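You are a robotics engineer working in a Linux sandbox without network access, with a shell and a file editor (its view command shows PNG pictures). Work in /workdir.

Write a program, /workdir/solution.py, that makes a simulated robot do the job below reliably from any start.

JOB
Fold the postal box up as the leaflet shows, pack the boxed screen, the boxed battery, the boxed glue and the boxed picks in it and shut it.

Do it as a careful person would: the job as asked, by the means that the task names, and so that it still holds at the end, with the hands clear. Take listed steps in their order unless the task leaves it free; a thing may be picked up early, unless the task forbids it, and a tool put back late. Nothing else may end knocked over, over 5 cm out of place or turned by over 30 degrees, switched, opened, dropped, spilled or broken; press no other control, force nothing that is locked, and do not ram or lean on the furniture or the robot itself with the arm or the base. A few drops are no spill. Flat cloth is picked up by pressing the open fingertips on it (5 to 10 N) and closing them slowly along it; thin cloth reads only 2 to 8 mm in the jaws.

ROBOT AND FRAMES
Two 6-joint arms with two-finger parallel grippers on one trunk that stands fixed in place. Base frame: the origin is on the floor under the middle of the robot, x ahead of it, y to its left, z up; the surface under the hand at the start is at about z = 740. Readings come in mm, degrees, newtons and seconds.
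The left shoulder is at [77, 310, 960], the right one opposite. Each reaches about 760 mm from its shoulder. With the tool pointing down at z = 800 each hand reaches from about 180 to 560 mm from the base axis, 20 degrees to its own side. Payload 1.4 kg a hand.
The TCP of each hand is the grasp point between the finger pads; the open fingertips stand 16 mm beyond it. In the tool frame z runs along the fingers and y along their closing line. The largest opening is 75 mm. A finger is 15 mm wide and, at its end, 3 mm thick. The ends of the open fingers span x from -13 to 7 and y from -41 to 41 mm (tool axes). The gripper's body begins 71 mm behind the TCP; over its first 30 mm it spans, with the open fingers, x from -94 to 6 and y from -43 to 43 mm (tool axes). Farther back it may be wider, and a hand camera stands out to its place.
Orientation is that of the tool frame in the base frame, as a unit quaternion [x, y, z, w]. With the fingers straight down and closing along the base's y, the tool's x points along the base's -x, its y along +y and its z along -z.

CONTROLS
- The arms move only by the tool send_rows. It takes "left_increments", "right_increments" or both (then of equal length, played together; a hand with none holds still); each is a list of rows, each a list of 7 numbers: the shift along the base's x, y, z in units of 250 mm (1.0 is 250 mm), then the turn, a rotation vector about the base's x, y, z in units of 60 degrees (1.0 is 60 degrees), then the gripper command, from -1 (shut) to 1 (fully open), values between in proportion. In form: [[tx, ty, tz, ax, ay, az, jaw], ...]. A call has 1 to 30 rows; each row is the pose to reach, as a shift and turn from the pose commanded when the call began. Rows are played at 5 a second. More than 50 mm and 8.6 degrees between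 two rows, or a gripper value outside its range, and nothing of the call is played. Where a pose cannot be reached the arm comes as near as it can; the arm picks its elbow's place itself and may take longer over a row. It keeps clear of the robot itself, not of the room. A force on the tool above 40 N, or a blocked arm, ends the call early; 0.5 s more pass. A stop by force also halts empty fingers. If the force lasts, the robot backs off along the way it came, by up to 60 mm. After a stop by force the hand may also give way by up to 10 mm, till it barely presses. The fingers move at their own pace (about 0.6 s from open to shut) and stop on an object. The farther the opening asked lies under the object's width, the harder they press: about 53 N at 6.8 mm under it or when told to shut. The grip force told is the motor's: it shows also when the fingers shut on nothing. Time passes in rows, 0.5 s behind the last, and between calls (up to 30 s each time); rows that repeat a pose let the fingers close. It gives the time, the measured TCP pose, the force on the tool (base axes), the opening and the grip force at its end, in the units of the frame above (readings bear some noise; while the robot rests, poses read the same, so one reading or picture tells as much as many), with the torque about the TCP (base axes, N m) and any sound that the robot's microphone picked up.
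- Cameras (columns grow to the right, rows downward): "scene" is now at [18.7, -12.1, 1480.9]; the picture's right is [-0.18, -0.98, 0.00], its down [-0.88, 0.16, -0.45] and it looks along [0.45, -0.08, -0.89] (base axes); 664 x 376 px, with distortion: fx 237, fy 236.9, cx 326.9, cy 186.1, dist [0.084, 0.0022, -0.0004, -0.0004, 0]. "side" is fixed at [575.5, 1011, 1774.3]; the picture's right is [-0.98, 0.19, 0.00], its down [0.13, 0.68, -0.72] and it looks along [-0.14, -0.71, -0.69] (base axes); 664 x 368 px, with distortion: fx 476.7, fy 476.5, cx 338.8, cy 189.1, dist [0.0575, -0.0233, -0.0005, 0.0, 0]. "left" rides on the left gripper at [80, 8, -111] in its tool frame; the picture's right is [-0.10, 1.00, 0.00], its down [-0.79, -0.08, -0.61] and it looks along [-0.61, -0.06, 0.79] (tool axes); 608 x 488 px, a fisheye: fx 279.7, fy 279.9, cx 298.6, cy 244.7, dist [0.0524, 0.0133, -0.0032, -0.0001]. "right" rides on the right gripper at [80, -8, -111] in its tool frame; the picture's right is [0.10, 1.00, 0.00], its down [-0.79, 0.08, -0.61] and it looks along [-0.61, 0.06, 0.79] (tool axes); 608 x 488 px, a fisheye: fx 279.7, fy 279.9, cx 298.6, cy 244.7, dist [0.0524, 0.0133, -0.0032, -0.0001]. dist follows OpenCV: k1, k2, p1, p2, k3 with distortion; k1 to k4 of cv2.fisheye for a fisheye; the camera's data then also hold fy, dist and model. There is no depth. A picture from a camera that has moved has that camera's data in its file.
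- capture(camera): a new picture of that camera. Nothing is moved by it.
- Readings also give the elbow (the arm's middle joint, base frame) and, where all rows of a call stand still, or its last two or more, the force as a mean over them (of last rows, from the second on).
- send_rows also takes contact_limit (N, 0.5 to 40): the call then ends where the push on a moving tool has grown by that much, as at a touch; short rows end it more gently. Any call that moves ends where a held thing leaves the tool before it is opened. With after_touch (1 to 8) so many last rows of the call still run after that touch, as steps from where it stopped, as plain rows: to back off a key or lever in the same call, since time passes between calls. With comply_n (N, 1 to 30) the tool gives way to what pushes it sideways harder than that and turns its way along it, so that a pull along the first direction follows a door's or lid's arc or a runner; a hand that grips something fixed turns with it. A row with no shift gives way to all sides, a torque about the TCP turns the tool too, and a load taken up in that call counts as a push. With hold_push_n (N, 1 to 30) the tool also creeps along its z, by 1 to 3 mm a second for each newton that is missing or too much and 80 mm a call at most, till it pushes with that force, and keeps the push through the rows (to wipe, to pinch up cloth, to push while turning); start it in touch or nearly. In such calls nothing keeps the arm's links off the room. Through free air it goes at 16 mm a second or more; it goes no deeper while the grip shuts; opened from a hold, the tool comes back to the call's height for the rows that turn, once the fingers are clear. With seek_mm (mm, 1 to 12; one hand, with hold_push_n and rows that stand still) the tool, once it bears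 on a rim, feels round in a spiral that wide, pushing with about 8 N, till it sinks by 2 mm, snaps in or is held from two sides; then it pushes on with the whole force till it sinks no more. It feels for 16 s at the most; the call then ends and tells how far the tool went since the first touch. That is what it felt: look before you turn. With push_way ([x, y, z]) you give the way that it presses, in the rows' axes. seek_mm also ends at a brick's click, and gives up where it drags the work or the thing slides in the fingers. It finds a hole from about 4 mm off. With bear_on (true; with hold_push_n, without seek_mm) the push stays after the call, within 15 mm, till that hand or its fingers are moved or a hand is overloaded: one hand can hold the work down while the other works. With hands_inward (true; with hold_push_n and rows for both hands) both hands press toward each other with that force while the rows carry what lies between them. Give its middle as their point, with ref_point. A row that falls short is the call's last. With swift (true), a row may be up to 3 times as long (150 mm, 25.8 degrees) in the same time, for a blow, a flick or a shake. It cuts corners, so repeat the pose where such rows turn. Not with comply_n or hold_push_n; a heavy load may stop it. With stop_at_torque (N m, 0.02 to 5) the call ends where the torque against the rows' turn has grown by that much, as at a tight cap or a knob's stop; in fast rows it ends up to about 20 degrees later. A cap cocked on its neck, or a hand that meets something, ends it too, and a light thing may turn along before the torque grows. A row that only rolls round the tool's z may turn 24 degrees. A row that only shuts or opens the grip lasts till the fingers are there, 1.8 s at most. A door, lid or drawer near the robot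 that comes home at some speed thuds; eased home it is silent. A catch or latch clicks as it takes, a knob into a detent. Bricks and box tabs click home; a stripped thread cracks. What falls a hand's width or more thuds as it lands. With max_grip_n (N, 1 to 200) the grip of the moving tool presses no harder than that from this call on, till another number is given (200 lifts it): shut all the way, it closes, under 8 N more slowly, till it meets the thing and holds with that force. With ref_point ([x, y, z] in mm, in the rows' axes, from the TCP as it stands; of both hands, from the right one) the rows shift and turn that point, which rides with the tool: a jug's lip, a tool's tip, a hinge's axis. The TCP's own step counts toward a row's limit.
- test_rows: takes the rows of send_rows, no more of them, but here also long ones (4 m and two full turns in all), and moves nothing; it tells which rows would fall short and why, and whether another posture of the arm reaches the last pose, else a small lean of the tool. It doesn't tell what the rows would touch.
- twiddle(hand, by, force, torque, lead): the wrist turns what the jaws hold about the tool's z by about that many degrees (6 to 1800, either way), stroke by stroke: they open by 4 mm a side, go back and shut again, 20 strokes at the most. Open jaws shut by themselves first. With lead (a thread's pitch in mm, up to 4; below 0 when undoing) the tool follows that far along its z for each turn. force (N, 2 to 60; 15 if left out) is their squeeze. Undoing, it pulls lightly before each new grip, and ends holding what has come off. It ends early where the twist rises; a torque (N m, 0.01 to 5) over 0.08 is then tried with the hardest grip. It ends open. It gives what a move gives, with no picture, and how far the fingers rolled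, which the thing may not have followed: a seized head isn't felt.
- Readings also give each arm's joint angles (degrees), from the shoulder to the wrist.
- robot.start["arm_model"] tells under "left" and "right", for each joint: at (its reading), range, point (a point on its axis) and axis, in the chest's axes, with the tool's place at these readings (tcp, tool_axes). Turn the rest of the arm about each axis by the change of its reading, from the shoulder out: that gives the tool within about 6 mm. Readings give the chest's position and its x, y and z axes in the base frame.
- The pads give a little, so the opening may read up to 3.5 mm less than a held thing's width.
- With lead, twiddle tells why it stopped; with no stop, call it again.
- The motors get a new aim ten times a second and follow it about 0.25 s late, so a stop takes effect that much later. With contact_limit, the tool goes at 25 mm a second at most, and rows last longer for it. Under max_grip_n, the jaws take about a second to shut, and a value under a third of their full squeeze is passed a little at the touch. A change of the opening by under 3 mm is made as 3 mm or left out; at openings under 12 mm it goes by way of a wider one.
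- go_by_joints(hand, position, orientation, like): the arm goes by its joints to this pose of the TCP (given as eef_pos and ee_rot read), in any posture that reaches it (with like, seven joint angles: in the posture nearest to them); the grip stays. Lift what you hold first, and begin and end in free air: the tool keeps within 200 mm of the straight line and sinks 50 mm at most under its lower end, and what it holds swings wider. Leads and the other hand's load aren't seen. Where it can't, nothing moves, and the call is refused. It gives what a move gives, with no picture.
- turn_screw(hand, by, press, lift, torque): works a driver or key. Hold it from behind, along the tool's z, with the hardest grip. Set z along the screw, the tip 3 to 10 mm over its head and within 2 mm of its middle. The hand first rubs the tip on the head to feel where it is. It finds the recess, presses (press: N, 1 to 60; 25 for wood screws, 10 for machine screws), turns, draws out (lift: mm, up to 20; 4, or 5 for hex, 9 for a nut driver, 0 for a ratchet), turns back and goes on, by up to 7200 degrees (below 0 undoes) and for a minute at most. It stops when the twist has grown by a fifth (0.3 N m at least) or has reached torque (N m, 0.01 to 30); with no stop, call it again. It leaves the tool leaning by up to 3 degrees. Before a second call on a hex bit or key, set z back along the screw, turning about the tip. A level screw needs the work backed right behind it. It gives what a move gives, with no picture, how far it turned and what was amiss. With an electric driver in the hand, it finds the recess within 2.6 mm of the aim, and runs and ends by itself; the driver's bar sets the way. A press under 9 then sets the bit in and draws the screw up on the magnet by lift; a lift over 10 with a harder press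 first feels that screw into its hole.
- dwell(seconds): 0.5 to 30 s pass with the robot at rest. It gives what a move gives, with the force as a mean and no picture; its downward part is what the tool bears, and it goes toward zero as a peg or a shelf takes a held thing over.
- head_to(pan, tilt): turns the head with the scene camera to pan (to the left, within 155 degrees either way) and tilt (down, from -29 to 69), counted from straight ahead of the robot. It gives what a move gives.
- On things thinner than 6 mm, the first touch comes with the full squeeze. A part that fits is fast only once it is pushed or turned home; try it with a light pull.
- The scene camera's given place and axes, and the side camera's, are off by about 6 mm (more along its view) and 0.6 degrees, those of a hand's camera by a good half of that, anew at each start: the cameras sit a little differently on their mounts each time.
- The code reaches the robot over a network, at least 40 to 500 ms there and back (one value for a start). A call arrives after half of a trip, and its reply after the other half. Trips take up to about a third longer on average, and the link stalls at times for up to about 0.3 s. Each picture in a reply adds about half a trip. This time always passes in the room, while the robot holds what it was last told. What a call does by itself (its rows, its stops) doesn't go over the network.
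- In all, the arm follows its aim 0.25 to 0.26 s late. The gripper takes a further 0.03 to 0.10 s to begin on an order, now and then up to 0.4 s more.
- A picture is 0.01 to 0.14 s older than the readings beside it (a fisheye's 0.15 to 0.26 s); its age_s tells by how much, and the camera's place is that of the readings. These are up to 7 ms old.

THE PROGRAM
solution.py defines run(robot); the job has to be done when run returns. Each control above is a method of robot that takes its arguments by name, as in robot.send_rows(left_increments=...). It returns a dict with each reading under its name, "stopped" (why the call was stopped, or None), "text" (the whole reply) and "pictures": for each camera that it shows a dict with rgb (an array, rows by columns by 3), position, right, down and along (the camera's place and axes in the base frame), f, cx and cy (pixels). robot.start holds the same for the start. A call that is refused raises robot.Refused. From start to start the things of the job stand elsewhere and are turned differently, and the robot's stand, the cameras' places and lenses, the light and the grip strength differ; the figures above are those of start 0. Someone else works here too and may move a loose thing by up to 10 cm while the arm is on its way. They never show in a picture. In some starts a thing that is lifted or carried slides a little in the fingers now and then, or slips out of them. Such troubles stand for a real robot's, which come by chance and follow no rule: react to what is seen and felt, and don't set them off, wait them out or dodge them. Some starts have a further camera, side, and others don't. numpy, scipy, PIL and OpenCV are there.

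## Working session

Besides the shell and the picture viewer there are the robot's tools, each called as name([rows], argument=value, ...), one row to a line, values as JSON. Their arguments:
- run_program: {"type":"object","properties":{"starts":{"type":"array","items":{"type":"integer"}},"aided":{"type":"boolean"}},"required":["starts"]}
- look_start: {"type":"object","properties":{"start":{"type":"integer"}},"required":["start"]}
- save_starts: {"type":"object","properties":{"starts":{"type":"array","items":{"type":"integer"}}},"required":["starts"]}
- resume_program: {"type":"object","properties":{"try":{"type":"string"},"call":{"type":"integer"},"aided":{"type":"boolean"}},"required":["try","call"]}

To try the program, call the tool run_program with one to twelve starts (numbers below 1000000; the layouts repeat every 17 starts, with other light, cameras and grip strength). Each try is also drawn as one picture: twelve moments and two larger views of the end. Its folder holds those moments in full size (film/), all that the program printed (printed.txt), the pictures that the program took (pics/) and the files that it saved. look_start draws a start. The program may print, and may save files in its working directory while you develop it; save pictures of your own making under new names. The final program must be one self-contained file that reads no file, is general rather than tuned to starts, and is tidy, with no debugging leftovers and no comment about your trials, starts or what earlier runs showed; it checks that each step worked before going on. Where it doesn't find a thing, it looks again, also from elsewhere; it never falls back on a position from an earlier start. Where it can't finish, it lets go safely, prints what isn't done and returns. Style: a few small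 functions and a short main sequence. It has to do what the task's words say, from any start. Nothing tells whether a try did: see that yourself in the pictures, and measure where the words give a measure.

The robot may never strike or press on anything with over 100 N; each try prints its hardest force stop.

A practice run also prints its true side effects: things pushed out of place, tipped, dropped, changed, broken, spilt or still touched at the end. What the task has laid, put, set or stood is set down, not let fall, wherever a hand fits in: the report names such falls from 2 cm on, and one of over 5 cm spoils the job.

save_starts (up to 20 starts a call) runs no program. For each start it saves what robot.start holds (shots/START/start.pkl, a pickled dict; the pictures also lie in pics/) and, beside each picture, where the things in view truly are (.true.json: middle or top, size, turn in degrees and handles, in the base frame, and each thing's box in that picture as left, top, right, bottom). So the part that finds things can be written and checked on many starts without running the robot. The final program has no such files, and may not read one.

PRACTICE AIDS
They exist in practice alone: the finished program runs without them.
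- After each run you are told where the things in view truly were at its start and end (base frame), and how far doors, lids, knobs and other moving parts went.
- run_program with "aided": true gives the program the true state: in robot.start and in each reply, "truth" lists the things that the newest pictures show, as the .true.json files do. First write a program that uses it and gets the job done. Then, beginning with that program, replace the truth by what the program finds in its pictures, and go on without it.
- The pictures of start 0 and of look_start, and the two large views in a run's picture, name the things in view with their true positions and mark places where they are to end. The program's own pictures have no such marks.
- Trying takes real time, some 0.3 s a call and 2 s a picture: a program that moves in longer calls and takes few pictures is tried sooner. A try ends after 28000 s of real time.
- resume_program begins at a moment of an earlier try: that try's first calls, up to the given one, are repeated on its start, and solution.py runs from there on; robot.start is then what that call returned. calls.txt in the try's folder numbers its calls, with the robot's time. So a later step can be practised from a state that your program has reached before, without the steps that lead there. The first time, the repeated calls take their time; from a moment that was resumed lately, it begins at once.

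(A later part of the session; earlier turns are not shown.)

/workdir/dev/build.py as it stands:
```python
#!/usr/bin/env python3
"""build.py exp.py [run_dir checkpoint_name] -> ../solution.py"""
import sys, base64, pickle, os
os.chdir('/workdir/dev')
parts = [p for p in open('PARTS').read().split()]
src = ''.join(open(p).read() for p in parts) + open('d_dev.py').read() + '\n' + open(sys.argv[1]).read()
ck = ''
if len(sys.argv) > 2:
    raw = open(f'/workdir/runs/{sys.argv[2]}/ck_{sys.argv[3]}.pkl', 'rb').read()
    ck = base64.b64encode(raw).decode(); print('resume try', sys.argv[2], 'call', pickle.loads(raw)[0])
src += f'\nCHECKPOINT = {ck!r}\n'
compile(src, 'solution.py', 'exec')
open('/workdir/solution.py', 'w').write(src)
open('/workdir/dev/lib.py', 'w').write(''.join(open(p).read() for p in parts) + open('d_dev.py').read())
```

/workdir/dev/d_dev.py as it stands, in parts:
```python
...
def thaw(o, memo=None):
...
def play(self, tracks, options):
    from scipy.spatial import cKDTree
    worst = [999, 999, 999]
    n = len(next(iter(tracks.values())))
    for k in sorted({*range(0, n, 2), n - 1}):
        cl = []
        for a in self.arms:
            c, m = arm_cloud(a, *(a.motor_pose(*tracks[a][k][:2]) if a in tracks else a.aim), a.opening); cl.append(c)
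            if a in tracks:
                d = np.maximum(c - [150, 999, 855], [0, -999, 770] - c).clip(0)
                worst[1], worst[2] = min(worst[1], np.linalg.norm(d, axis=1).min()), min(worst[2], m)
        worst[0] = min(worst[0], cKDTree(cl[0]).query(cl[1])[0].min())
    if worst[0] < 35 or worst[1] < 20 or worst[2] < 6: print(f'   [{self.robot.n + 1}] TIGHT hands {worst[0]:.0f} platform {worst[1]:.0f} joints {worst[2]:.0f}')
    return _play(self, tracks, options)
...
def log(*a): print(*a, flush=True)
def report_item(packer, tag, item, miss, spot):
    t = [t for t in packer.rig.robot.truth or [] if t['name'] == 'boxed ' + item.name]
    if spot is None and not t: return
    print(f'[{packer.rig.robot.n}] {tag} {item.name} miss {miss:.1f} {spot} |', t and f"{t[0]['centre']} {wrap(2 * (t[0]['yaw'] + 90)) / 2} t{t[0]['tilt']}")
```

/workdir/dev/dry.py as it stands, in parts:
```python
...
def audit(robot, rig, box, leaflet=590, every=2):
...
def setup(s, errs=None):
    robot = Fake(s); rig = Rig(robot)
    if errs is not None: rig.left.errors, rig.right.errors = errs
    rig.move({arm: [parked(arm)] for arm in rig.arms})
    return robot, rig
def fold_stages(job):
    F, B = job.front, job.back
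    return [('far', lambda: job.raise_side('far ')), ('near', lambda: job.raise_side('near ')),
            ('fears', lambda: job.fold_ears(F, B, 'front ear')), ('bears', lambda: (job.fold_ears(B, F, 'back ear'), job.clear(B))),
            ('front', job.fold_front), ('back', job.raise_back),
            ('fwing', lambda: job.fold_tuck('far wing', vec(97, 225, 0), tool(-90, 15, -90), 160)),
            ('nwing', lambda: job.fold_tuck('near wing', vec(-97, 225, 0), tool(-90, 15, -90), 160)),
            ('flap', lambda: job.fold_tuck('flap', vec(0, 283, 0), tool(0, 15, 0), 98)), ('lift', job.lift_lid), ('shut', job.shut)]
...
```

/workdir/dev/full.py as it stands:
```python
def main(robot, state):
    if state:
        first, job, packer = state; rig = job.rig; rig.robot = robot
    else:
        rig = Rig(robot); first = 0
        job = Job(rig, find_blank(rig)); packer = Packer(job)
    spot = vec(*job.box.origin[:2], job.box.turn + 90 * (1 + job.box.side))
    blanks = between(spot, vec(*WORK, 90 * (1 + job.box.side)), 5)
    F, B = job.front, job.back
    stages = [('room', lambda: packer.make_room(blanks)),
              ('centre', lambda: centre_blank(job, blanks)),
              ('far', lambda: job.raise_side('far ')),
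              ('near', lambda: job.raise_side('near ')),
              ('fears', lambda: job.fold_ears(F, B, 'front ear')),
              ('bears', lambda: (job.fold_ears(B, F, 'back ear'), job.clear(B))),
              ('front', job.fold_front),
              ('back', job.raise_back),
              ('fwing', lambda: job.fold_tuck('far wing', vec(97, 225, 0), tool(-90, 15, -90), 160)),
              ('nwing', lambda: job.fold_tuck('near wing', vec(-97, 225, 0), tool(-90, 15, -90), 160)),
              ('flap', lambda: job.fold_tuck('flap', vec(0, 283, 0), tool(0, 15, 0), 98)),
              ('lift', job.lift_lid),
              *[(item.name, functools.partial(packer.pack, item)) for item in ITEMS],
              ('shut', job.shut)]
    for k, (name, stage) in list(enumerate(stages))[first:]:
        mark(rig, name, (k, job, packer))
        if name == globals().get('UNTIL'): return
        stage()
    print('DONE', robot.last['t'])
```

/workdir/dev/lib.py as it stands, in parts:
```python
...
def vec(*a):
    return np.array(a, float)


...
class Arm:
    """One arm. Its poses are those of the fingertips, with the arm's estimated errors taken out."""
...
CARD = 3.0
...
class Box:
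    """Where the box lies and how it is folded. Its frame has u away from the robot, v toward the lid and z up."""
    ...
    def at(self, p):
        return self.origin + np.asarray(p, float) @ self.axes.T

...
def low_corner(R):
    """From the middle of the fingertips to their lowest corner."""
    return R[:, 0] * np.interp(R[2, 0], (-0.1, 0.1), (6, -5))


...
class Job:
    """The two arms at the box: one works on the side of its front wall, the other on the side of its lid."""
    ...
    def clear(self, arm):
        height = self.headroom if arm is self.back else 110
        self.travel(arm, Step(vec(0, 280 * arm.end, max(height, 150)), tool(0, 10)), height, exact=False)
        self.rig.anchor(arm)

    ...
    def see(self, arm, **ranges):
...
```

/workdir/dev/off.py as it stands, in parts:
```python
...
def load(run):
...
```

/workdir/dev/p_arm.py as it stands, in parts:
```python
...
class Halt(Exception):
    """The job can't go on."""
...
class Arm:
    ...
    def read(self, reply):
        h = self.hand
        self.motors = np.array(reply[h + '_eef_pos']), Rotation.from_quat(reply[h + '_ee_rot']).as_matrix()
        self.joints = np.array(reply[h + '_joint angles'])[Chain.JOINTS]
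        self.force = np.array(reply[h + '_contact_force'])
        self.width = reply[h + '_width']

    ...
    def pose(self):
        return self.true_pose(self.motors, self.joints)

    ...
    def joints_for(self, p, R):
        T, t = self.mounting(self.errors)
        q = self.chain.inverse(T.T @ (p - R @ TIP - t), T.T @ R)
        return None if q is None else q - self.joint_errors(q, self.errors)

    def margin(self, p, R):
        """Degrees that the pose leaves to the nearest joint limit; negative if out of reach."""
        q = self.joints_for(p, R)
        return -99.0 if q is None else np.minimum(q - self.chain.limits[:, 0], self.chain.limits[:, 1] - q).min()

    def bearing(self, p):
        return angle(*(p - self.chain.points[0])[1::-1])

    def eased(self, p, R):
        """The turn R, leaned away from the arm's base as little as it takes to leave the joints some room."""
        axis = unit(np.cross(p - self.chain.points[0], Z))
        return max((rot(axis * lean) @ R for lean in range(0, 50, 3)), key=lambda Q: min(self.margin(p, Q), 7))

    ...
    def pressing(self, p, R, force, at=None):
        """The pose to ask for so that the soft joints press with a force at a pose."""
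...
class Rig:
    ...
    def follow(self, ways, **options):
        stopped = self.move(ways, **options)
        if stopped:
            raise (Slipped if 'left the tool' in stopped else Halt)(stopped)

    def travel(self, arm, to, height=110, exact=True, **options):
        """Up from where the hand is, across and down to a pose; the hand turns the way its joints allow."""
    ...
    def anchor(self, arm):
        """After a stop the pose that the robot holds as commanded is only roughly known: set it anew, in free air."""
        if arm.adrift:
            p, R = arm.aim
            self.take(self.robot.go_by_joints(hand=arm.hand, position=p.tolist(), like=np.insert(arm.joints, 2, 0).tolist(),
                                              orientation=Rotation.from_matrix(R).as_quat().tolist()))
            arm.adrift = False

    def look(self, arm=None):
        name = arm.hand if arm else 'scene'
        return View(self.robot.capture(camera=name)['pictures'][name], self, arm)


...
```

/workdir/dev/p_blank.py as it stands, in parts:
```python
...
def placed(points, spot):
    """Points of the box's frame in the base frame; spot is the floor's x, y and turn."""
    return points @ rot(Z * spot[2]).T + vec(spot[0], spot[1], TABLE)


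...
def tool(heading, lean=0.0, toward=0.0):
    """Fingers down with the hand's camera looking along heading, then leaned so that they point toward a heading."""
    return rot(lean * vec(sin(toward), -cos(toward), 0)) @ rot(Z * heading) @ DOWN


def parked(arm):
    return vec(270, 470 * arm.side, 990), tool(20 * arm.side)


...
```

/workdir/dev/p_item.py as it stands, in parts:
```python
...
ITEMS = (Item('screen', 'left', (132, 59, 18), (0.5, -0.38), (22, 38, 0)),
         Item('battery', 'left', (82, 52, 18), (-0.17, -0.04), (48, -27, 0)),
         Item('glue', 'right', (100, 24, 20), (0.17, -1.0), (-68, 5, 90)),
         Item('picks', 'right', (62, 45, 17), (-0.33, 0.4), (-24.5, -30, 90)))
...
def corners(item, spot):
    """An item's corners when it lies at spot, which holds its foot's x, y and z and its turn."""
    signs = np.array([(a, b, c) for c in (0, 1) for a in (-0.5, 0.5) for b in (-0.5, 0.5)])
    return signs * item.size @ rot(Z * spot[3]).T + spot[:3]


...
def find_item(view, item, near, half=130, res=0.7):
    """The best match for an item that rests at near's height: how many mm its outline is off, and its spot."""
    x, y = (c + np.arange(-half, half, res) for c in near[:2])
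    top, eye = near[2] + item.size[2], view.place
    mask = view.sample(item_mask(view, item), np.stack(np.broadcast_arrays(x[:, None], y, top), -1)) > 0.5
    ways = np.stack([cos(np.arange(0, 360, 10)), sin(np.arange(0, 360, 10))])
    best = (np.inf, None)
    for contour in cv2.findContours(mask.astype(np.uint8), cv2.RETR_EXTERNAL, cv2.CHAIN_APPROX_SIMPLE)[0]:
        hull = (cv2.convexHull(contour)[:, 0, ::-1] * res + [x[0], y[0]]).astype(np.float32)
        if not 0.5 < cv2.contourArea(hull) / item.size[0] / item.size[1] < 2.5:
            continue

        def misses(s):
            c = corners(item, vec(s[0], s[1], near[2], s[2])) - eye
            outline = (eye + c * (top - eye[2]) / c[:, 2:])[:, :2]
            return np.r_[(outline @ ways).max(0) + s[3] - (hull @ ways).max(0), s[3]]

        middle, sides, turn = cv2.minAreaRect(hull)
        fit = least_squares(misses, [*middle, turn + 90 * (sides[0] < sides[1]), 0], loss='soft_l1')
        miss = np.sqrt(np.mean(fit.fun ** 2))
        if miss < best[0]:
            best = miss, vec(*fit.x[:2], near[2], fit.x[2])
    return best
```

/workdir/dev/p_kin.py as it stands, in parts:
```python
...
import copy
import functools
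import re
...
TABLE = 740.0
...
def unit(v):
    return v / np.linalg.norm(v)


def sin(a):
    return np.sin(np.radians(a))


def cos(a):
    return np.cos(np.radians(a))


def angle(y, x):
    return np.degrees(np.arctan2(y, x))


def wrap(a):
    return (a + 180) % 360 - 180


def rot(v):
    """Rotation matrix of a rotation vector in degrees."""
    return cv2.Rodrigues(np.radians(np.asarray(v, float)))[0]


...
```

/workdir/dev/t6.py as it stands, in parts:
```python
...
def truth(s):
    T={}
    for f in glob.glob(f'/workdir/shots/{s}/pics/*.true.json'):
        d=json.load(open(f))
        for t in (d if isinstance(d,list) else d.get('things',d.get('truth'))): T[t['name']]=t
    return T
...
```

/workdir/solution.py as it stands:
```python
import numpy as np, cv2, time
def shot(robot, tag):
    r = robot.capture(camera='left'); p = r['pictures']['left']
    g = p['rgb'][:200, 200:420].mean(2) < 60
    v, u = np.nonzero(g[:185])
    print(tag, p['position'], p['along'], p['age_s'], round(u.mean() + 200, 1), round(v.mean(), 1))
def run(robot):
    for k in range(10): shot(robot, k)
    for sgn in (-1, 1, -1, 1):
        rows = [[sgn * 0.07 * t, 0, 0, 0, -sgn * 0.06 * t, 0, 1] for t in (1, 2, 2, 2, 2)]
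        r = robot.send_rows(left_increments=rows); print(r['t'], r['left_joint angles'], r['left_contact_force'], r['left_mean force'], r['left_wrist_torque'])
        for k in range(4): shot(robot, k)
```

```bash
cd /workdir/dev; cat > dry2.py <<'E'
from dry import *
from multiprocessing import Pool
def one(k):
    rng = np.random.default_rng(k)
    robot, rig = setup(3)
    for a in rig.arms: a.errors = Arm.PRIOR + Arm.SPREAD * rng.normal(size=21) * 0.9
    job = Job(rig, vec(X0 + rng.normal() * 3, rng.normal() * 3, 180 * (k % 2) + rng.normal())); fails = []
    for name, stage in fold_stages(job):
        robot.stage = name
        try: stage()
        except (Halt, StopIteration, AssertionError) as e: fails.append((name, str(e)[-24:], [f'{f.name}:{f.lineno}' for f in traceback.extract_tb(e.__traceback__)[2:5]]))
    return k, fails
X0 = float(sys.argv[1])
with Pool(8) as p:
    for k, fails in p.map(one, range(int(sys.argv[2]))):
        for f in fails: print(k, *f)
E
nproc; time python3 dry2.py 388 40; python3 - <<'E'
from off import *
for s in (16,14,5,9):
    n,st=pickle.load(open(f'/workdir/runs/051_start{s}/ck_room.pkl','rb')); k,job,packer=thaw(st)
    for a in job.rig.arms: print(s,a.hand,a.errors.round(1))
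E
```

```text
2
16 left [ 0.6 -0.8 -0.1 -4.1  0.   2.4  0.1  0.   0.5  0.6 -3.5  1.2 -3.4 -0.1 -0.3 -0.3 -5.9  1.4 -0.2  0.  -0.5]
16 right [-1.2  0.1  0.1  0.2 -1.7  1.   0.   0.   0.6  0.7  0.8 -0.1  0.3 -0.  -0.3 -0.3  5.7 -1.4 -1.9 -0.1 -1.1]
14 left [-0.  -0.2  0.3  0.7  0.2  1.2  0.   0.   0.5  0.6 -0.8 -3.1  2.6  0.   0.2  0.3  3.2  3.6 -0.8  0.2 -0.7]
14 right [-0.4 -0.7  0.8  0.8 -1.7  4.4  0.1  0.1  0.5  0.6  0.7  0.4 -4.8 -0.1  0.1  0.3  5.5 -1.1 -1.1 -0.1 -0.6]
5 left [  0.7  -0.5  -0.1  -5.2  -1.8  -0.5   0.1   0.    0.4   0.6  -0.8  -3.5  -6.9  -0.4  -0.1   0.1 -10.2   1.4   1.    0.2  -0.7]
5 right [-0.5  0.3  0.4  1.9  2.2  4.2  0.   0.   0.5  0.6 -0.4  1.3 -0.1 -0.3  0.   0.3 11.5 -0.5 -2.3  0.3 -1.1]
9 left [ 0.5 -0.1 -0.7 -2.7 -0.8  3.5  0.1  0.1  0.6  0.6  1.8  0.6 -0.4  0.  -0.1 -0.4 -8.   2.9 -3.5 -0.2 -1.3]
9 right [-1.1 -0.1  0.4  0.8 -2.   0.5  0.   0.   0.5  0.7 -1.7  0.1 -3.7 -0.2 -0.1  0.   6.5 -4.  -4.2  0.2 -0.9]
real	1m30.703s
user	2m59.622s
sys	0m0.162s
```

```bash
cd /workdir/dev; cp p_pack.py old/p_pack_v1.py; python3 - <<'E'
import re
def sub(path, a, b):
    s = open(path).read(); assert s.count(a) == 1, (path, a, s.count(a)); open(path, 'w').write(s.replace(a, b))
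sub('p_arm.py', '''        """Degrees that the pose leaves to the nearest joint limit; negative if out of reach."""
        q = self.joints_for(p, R)
        return -99.0 if q is None else np.minimum(q - self.chain.limits[:, 0], self.chain.limits[:, 1] - q).min()
''', '''        """Degrees that the pose leaves to the nearest joint limit or a straight elbow; negative if out of reach."""
        q, (low, high) = self.joints_for(p, R), self.chain.limits.T
        return -99.0 if q is None else min(*(q - low), *(high - q), 0.35 * (q[2] - 22))
''')
sub('p_arm.py', 'for lean in range(0, 50, 3))', 'for lean in range(0, 58, 3))')
sub('p_item.py', '''            c = corners(item, vec(s[0], s[1], near[2], s[2])) - eye
            outline = (eye + c * (top - eye[2]) / c[:, 2:])[:, :2]
            return np.r_[(outline @ ways).max(0) + s[3] - (hull @ ways).max(0), s[3]]
''', '''            c = corners(item, vec(s[0], s[1], near[2], s[2])) - eye
            c[:4, 2] += s[4]
            outline = (eye + c * (top - eye[2]) / c[:, 2:])[:, :2]
            return np.r_[(outline @ ways).max(0) + s[3] - (hull @ ways).max(0), s[3], s[4] / 15]
''')
sub('p_item.py', '''        fit = least_squares(misses, [*middle, turn + 90 * (sides[0] < sides[1]), 0], loss='soft_l1')
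''', '''        first = [*middle, turn + 90 * (sides[0] < sides[1]), 0, 5]
        fit = least_squares(misses, first, loss='soft_l1', bounds=([-np.inf] * 4 + [0], [np.inf] * 4 + [item.size[2]]))
''')
sub('d_dev.py', "    if spot is None and not t: return\n", "    if spot is None and tag == 'scan': return\n")
sub('d_dev.py', "or worst[2] < 6:", "or worst[2] < 2.5:")
E
cat > p_pack.py <<'E'


# ---------------------------------------------------------------- moving things

WORK = vec(388, 0)


def slide(rig, paths, press):
    """Draw something flat over the table under the shut fingertips; paths holds each arm's points and its turn."""
    ways = {}
    for arm, (points, R) in paths.items():
        poses = [(p - low_corner(Q), Q) for p in points for Q in [arm.eased(p, R)]]
        pulls = [0.35 * d / (np.linalg.norm(d) + 0.3) for d in np.gradient(points, axis=0)]
        rig.travel(arm, (poses[0][0] + 15 * Z, poses[0][1], 0), 70, max_grip_n=40, rest=2)
        drawn = [arm.pressing(*pose, press * (pull - Z)) for pose, pull in zip(poses, pulls)]
        ways[arm] = [poses[0], arm.pressing(*poses[0], -press * Z), *drawn, arm.pressing(*poses[-1], -press * Z),
                     poses[-1], (poses[-1][0] + 20 * Z, poses[-1][1])]
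    rig.follow(ways, step=8)


def between(first, last, n):
    """Spots on the way from one to another; their last number is a turn."""
    last = np.r_[last[:-1], first[-1] + wrap(last[-1] - first[-1])]
    return np.linspace(first, last, n)


def patch(item, spot, room=0):
    """The rectangle that an item takes up, with some room around it."""
    return tuple(spot[:2]), tuple(np.add(item.size[:2], 2.0 * room)), spot[3]


def swept(blanks):
    """The rectangles that the blank passes over on its way through spots, and that the hands need at the last."""
    sizes = [(305, 515)] * (len(blanks) - 2) + [(350, 550), (150, 710)]
    return [(tuple(placed(70 * Y, b)[:2]), size, b[2]) for b, size in zip([*blanks[1:], blanks[-1]], sizes)]


def overlaps(rectangle, others):
    return any(cv2.rotatedRectangleIntersection(rectangle, other)[0] for other in others)


def peer(rig, arm, p, distance, height):
    """Bring a hand's camera to look at a point."""
    heading = arm.bearing(p)
    poses = [(p - R @ vec(30, 0, distance), R) for R in (tool(heading, lean, heading) for lean in range(0, 61, 4))]
    rig.travel(arm, (*max(poses, key=lambda pose: min(arm.margin(*pose), 12)), 75), height, rest=3)


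def grips(arm, item, spots):
    """Hand poses that hold an item the same way at each of its spots, or None."""
    for lean in (0, 6, 12, 18, 24, -6, -12, -18):
        poses = []
        for s in spots:
            turns = [tool(h, lean, h) for h in (s[3], s[3] + 180)]
            options = [(s[:3] + (item.size[2] - 11) * Z - low_corner(R) * Z, R) for R in turns]
            poses.append(max(options, key=lambda o: min(arm.margin(*o), arm.margin(o[0] + 55 * Z, o[1]))))
        if all(arm.margin(p + z * Z, R) > 6 for p, R in poses for z in (0, 55)):
            return poses


class Packer:
    """Finds the items, keeps them out of the way and puts them into the box."""

    def __init__(self, job):
        self.job, self.rig, self.spots = job, job.rig, {}

    def arm_for(self, item):
        return self.rig.left if self.spots[item][1] > 0 else self.rig.right

    def others(self, item, room):
        return [patch(other, spot, room) for other, spot in self.spots.items() if other is not item]

    def away(self, arm):
        self.rig.travel(arm, parked(arm), self.job.headroom)
        self.rig.anchor(arm)

    def scan(self, wanted):
        """Look over the table from above till the wanted items are found."""
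        wanted = list(wanted)
        for arm in self.rig.arms:
            for x, y in ((380, 380), (620, 380), (450, 560), (300, 500), (560, 220), (340, 150)):
                if not any(item.hand == arm.hand for item in wanted):
                    break
                near = vec(x, y * arm.side, TABLE)
                peer(self.rig, arm, near, 250, self.job.headroom)
                view = self.rig.look(arm)
                for item in list(wanted):
                    miss, spot = find_item(view, item, near, 300, 1.5)
                    report_item(self, 'scan', item, miss, spot)
                    if miss < 3:
                        self.spots[item] = spot
                        wanted.remove(item)
        if wanted:
            raise Halt(f'the boxed {wanted[0].name} is not to be found')

    def sight(self, arm, item):
        """Look for an item from where the hand is, else from farther off; return how far it is from where it was."""
        near = self.spots[item]
        miss, spot = find_item(self.rig.look(arm), item, near, 190)
        report_item(self, 'close', item, miss, spot)
        if miss < 2.5:
            self.spots[item] = spot
            return np.linalg.norm((spot - near)[:2]) + abs(wrap(2 * (spot[3] - near[3]))) / 2
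        self.scan([item])
        return np.inf

    def draw_near(self, arm, item):
        """Slide an item that lies too far off toward the arm, past the others."""
        peer(self.rig, arm, self.spots[item][:3], 130, 70)
        if self.sight(arm, item) > 40:
            return
        spot, base = self.spots[item], arm.chain.points[0] * [1, 1, 0] + TABLE * Z
        taken = self.others(item, 15) + [(tuple(self.job.box.at(70 * Y)[:2]), (260, 540), self.job.box.turn)]

        def cost(goal):
            path = np.linspace(spot, np.r_[goal, spot[3]], 12)
            return np.linalg.norm(goal - spot[:3]) + 100 * sum(overlaps(patch(item, s), taken) for s in path)

        goal = min((base + r * vec(cos(a), arm.side * sin(a), 0) for a in range(-6, 36, 3) for r in (450, 470, 490)), key=cost)
        ahead = 14 * unit(goal - spot[:3]) + item.size[2] * Z
        slide(self.rig, {arm: (np.linspace(spot[:3], goal, 12) + ahead, tool(arm.bearing(goal) + 80 * arm.side))}, 6)
        self.spots[item] = np.r_[goal, spot[3]]

    def pick(self, arm, item, goal):
        """Grip an item so that it can be set down at goal; return the hand's pose there."""
        opening = min(item.size[1] + 24, 75)
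        for _ in range(8):
            poses = grips(arm, item, [self.spots[item], goal])
            if not poses:
                self.draw_near(arm, item)
                continue
            self.rig.travel(arm, (poses[0][0] + 45 * Z, poses[0][1], opening), 60, rest=2)
            poses = self.sight(arm, item) < 25 and grips(arm, item, [self.spots[item], goal])
            if not poses:
                continue
            p, R = poses[0]
            self.rig.travel(arm, (p + 22 * Z, R), 0)
            self.rig.follow({arm: [(p, R)]}, step=8, rest=1)
            self.rig.follow({arm: [(p, R, 0)]}, rest=6, max_grip_n=14)
            log(f'[{self.rig.robot.n}] grip {item.name} w {arm.width} err', arm.pose[0] - p, 'lean', angle(np.hypot(*R[:2, 2]), -R[2, 2]).round())
            if -5 < arm.width - item.size[1] < 2.5:
                return poses[1]
            self.let_go(arm, opening)
        raise Halt(f'the boxed {item.name} cannot be gripped')

    def let_go(self, arm, opening):
        p, R = arm.pose
        self.rig.follow({arm: [(p, R, opening)] * 4 + [(p + 25 * Z, R), (p + 55 * Z, R)]}, step=10)

    def put(self, arm, item, p, R):
        self.rig.follow({arm: [(p + 25 * Z, R)]}, step=15, carrying=True)
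        self.rig.follow({arm: [(p, R), arm.pressing(p, R, -2 * Z)]}, step=6, rest=1, carrying=True)
        log(f'[{self.rig.robot.n}] put {item.name} w {arm.width} err', arm.pose[0] - p, arm.force)
        self.let_go(arm, item.size[1] + 6)

    def free_spot(self, arm, item, taken):
        """A place out of the way, and as near the robot as may be, so that it leaves room for the next item."""
        taken = taken + self.others(item, 24)
        for x, y in itertools.product(np.arange(300 + item.size[0] / 2, 640, 15), range(300, 540, 15)):
            spot = vec(x, y * arm.side, TABLE, 0)
            if not overlaps(patch(item, spot, 8), taken) and grips(arm, item, [spot]):
                return spot
        raise Halt(f'there is no room for the boxed {item.name}')

    def make_room(self, taken):
        """Set aside the items that lie within the rectangles taken."""
        self.scan(ITEMS)
        for item in sorted(ITEMS, key=lambda item: self.spots[item][0]):
            arm = self.arm_for(item)
            for _ in range(4):
                if not overlaps(patch(item, self.spots[item]), taken):
                    break
                goal = self.free_spot(arm, item, taken)
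                try:
                    p, R = self.pick(arm, item, goal)
                    self.rig.travel(arm, (p + 28 * Z, R), 38, carrying=True)
                    self.spots[item] = goal
                    self.put(arm, item, p, R)
                except Slipped as trouble:
                    log('slipped', trouble)
                self.sight(arm, item)
        for arm in self.rig.arms:
            self.away(arm)

    def place_for(self, item):
        u, v, turn = item.place
        return np.r_[self.job.box.at((u, v, CARD)), self.job.box.turn + turn]

    def pack(self, item):
        arm = self.arm_for(item)
        height = self.job.headroom if arm is self.job.back else 75
        for _ in range(4):
            goal = self.place_for(item)
            try:
                p, R = self.pick(arm, item, goal)
                self.rig.travel(arm, (p + 75 * Z, arm.eased(p + 75 * Z, R)), height, rest=2, carrying=True)
                view = self.job.see(arm)
                held = arm.pose[0] - (item.size[2] - 11) * Z
                miss, spot = find_item(view, item, held)
                report_item(self, f'held at {held}', item, miss, spot)
                self.spots[item] = self.place_for(item)
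                p = p + (self.spots[item] - goal)[:3]
                R = rot(Z * (self.spots[item] - goal)[3]) @ R
                self.rig.follow({arm: [(p + 60 * Z, R)]}, step=15, carrying=True)
                self.put(arm, item, p, R)
            except Slipped as trouble:
                log('slipped', trouble)
            if self.sight(arm, item) < 12 and np.linalg.norm((self.spots[item] - self.place_for(item))[:2]) < 12:
                break
        self.away(arm)


def centre_blank(job, goal):
    """Slide the blank with both hands to where they reach all of it."""
    rig = job.rig
    for _ in range(3):
        job.look(job.front)
        job.clear(job.front)
        spot = vec(*job.box.origin[:2], job.box.turn + 90 * (1 + job.box.side))
        if np.linalg.norm(spot[:2] - WORK) < 7 and abs(job.box.turn) < 2:
            return
        path = between(spot, goal, 14)
        slide(rig, {arm: (np.array([placed(vec(50 * job.box.side, v, CARD), s) for s in path]), tool(0, 22, -90 * arm.side))
                    for arm, v in ((job.front, -70), (job.back, 170))}, 14)
        job.box = Box(goal)
        job.clear(job.back)
E
sed -i 's/^import functools$/import functools\nimport itertools/' p_kin.py
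sed -i 's/packer.make_room(blanks)/packer.make_room(swept(blanks))/; s/centre_blank(job, blanks)/centre_blank(job, blanks[-1])/' full.py
python3 build.py full.py
cat > dry3.py <<'E'
from dry import *
def one(s, k=0, verbose=True):
    T = truth(s); robot, rig = setup(s); rng = np.random.default_rng(k * 17 + s)
    if k:
        for a in rig.arms: a.errors = Arm.PRIOR + Arm.SPREAD * rng.normal(size=21) * 0.9
    b = T['postal box']; spot = vec(*b['centre'][:2], b['yaw'])
    job = Job(rig, spot); packer = Packer(job); ev = []
    packer.spots = {i: vec(*T['boxed ' + i.name]['centre'][:2], TABLE, T['boxed ' + i.name]['yaw'] + 90) for i in ITEMS}
    packer.scan = lambda w: None; packer.sight = lambda arm, item: 0
    lib.find_item = lambda *a: (0, None); lib.report_item = lambda *a: None
    pick, dn = packer.pick, packer.draw_near
    def pick2(arm, item, goal):
        robot.width = item.size[1] - 1; r = pick(arm, item, goal); ev.append(f'{item.name[:3]}>{goal[0]:.0f},{goal[1]:.0f} L{angle(np.hypot(*r[1][:2, 2]), -r[1][2, 2]):.0f}'); return r
    def dn2(arm, item): dn(arm, item); ev.append(f'DRAW {item.name[:3]} {packer.spots[item][:2].round()}')
    packer.pick, packer.draw_near = pick2, dn2
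    blanks = between(spot, vec(*WORK, 90 * (1 + job.box.side)), 5)
    def folded(): job.box = Box(blanks[-1]); job.box.angles.update(back=41, lid=7, flap=52); [job.clear(a) for a in rig.arms]
    for name, stage in [('room', lambda: packer.make_room(swept(blanks))), ('centre', lambda: centre_blank(job, blanks[-1])), ('x', folded)] + [('pack', functools.partial(packer.pack, i)) for i in ITEMS]:
        robot.stage = name
        try: stage()
        except (Halt, StopIteration, AssertionError) as e: ev.append(('FAIL', name, str(e)[-40:], [f'{f.name}:{f.lineno}' for f in traceback.extract_tb(e.__traceback__)[2:5]]))
    if verbose: print(s, job.box.side, *ev)
    else: [print(s, k, e) for e in ev if e[0] == 'FAIL']
    out = audit(robot, rig, job.box)
    for st, o in out.items():
        bad = [f'{n} {v}' for n, v in o.items() if n != 'low' and v[0] < dict(joint=3, q3=36, hands=40, plat=20, leaf=-999)[n]]
        if bad and verbose: print('     ', st, *bad)
if __name__ == '__main__':
    for k in map(int, sys.argv[1:]):
        for s in range(17): one(s, k, k == 0)
E
time python3 dry3.py 0 1 2
```

```text
0 1 glu>350,-450 L0 scr>410,-38 L6 bat>436,27 L6 glu>320,-5 L0 pic>364,30 L18
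      centre plat (0, 'slide:1179')
1 1 pic>331,-465 L0 scr>366,330 L0 scr>410,-38 L6 DRAW bat [548. 351.] bat>436,27 L0 glu>320,-5 L0 pic>364,30 L0
2 1 pic>331,-465 L0 glu>455,-450 L0 scr>410,-38 L6 bat>436,27 L0 glu>320,-5 L0 pic>364,30 L0
3 1 pic>331,-465 L0 bat>341,330 L0 scr>410,-38 L6 bat>436,27 L0 glu>320,-5 L0 pic>364,30 L0
4 -1 glu>350,-315 L0 pic>331,-390 L0 scr>410,38 L0 bat>436,-27 L12 glu>320,5 L0 pic>364,-30 L0
5 1 pic>331,-465 L0 scr>410,-38 L6 DRAW bat [539. 402.] bat>436,27 L0 glu>320,-5 L24 pic>364,30 L0
      centre plat (11, 'slide:1183')
6 -1 scr>366,465 L0 scr>410,38 L0 DRAW bat [539. 402.] bat>436,-27 L6 glu>320,5 L0 pic>364,-30 L18
7 -1 ('FAIL', 'room', 'there is no room for the boxed screen', ['make_room:1338', 'free_spot:1328']) scr>410,38 L0 bat>436,-27 L6 glu>320,5 L0 pic>364,-30 L0
8 1 scr>366,330 L0 glu>350,-450 L0 scr>410,-38 L6 DRAW bat [547. 249.] bat>436,27 L6 glu>320,-5 L0 pic>364,30 L0
9 -1 DRAW scr [533. 427.] scr>410,38 L6 DRAW bat [544. 377.] bat>436,-27 L6 glu>320,5 L0 pic>364,-30 L0
10 1 glu>350,-450 L0 pic>331,-525 L18 scr>410,-38 L6 DRAW bat [544. 377.] bat>436,27 L6 glu>320,-5 L0 pic>364,30 L0
11 -1 scr>366,465 L0 pic>331,-510 L0 bat>506,465 L24 scr>410,38 L0 bat>436,-27 L6 glu>320,5 L0 pic>364,-30 L0
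12 -1 pic>331,-330 L0 scr>366,465 L0 bat>506,465 L6 scr>410,38 L0 bat>436,-27 L6 glu>320,5 L0 pic>364,-30 L0
      centre plat (5, 'slide:1183')
13 -1 scr>366,510 L0 scr>410,38 L0 bat>436,-27 L6 glu>320,5 L0 pic>364,-30 L0
14 -1 scr>366,465 L0 scr>410,38 L0 bat>436,-27 L24 glu>320,5 L0 pic>364,-30 L0
15 -1 bat>521,390 L24 scr>410,38 L0 bat>436,-27 L6 glu>320,5 L0 pic>364,-30 L12
16 -1 glu>350,-315 L0 scr>366,465 L0 scr>410,38 L0 DRAW bat [534. 427.] bat>436,-27 L6 glu>320,5 L0 pic>364,-30 L18
7 1 ('FAIL', 'room', 'there is no room for the boxed screen', ['make_room:1338', 'free_spot:1328'])
7 2 ('FAIL', 'room', 'there is no room for the boxed screen', ['make_room:1338', 'free_spot:1328'])
real	1m41.555s
user	1m41.281s
sys	0m0.155s
```

```bash
cd /workdir/dev; cat > ed.py <<'E'
def sub(path, a, b):
    s = open(path).read(); assert s.count(a) == 1, (path, a, s.count(a)); open(path, 'w').write(s.replace(a, b))
E
python3 - <<'E'
from ed import sub
sub('p_pack.py', '''def patch(item, spot, room=0):
    """The rectangle that an item takes up, with some room around it."""
    return tuple(spot[:2]), tuple(np.add(item.size[:2], 2.0 * room)), spot[3]
''', '''def patch(item, spot, room=True):
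    """The rectangle that an item takes up, with or without room for the fingers."""
    return tuple(spot[:2]), (item.size[0] + 12 * room, item.size[1] + 28 * room), spot[3]
''')
sub('p_pack.py', '''    def others(self, item, room):
        return [patch(other, spot, room) for''', '''    def others(self, item):
        return [patch(other, spot) for''')
sub('p_pack.py', 'self.others(item, 15)', 'self.others(item)')
sub('p_pack.py', '''        taken = taken + self.others(item, 24)
        for x, y in itertools.product(np.arange(300 + item.size[0] / 2, 640, 15), range(300, 540, 15)):
            spot = vec(x, y * arm.side, TABLE, 0)
            if not overlaps(patch(item, spot, 8), taken) and grips(arm, item, [spot]):
''', '''        for turn, x, y in itertools.product((0, 90), range(300, 600, 15), range(300, 525, 15)):
            spot = vec(x + item.size[turn // 90] / 2, y * arm.side, TABLE, turn)
            if not overlaps(patch(item, spot), taken + self.others(item)) and grips(arm, item, [spot]):
''')
sub('p_pack.py', 'overlaps(patch(item, self.spots[item]), taken)', 'overlaps(patch(item, self.spots[item], False), taken)')
sub('p_pack.py', '''        path = between(spot, goal, 14)
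        slide(rig, {arm: (np.array([placed(vec(50 * job.box.side, v, CARD), s) for s in path]), tool(0, 22, -90 * arm.side))
                    for arm, v in ((job.front, -70), (job.back, 170))}, 14)
''', '''        paths = {}
        for arm, v in ((job.front, -70), (job.back, 170)):
            u = np.clip(345 - job.box.at(v * Y)[0], -65, 65)
            points = [placed(vec(-u * job.box.side, v, CARD), s) for s in between(spot, goal, 14)]
            paths[arm] = np.array(points), tool(0, 22, -90 * arm.side)
        slide(rig, paths, 14)
''')
E
sed -i '1i NOTES = False' full.py; python3 build.py full.py; time python3 dry3.py 0 | cut -c1-200
```

```text
0 1 glu>350,-465 L0 scr>410,-38 L6 bat>436,27 L6 glu>320,-5 L0 pic>364,30 L18
1 1 pic>331,-465 L0 scr>366,330 L0 scr>410,-38 L6 DRAW bat [548. 351.] bat>436,27 L0 glu>320,-5 L0 pic>364,30 L0
2 1 pic>331,-465 L0 glu>425,-465 L0 scr>410,-38 L6 bat>436,27 L0 glu>320,-5 L0 pic>364,30 L0
3 1 pic>331,-465 L0 bat>341,330 L0 scr>410,-38 L6 bat>436,27 L0 glu>320,-5 L0 pic>364,30 L0
4 -1 glu>350,-315 L0 pic>331,-390 L0 scr>410,38 L0 bat>436,-27 L12 glu>320,5 L0 pic>364,-30 L0
5 1 pic>331,-465 L0 scr>410,-38 L6 DRAW bat [539. 402.] bat>436,27 L0 glu>320,-5 L24 pic>364,30 L0
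6 -1 scr>366,480 L0 scr>410,38 L0 DRAW bat [539. 402.] bat>436,-27 L6 glu>320,5 L0 pic>364,-30 L18
7 -1 scr>366,480 L0 scr>410,38 L0 bat>436,-27 L6 glu>320,5 L0 pic>364,-30 L0
8 1 scr>366,330 L0 glu>350,-465 L0 scr>410,-38 L6 DRAW bat [547. 249.] bat>436,27 L6 glu>320,-5 L0 pic>364,30 L0
9 -1 DRAW scr [526. 451.] scr>410,38 L6 DRAW bat [539. 402.] bat>436,-27 L6 glu>320,5 L0 pic>364,-30 L0
10 1 glu>350,-465 L0 pic>451,-465 L18 scr>410,-38 L6 DRAW bat [544. 377.] bat>436,27 L6 glu>320,-5 L0 pic>364,30 L0
11 -1 scr>366,480 L0 pic>331,-495 L0 bat>491,480 L24 scr>410,38 L0 bat>436,-27 L6 glu>320,5 L0 pic>364,-30 L0
12 -1 pic>331,-330 L0 scr>366,480 L0 bat>491,480 L0 scr>410,38 L0 bat>436,-27 L6 glu>320,5 L0 pic>364,-30 L0
13 -1 scr>366,480 L0 scr>410,38 L0 bat>436,-27 L6 glu>320,5 L0 pic>364,-30 L0
14 -1 scr>366,480 L0 scr>410,38 L0 bat>436,-27 L24 glu>320,5 L0 pic>364,-30 L0
15 -1 bat>521,390 L24 scr>410,38 L0 bat>436,-27 L6 glu>320,5 L0 pic>364,-30 L12
16 -1 glu>350,-315 L0 scr>366,480 L0 scr>410,38 L0 DRAW bat [534. 427.] bat>436,-27 L6 glu>320,5 L0 pic>364,-30 L18
real	0m32.584s
user	0m32.589s
sys	0m0.085s
```

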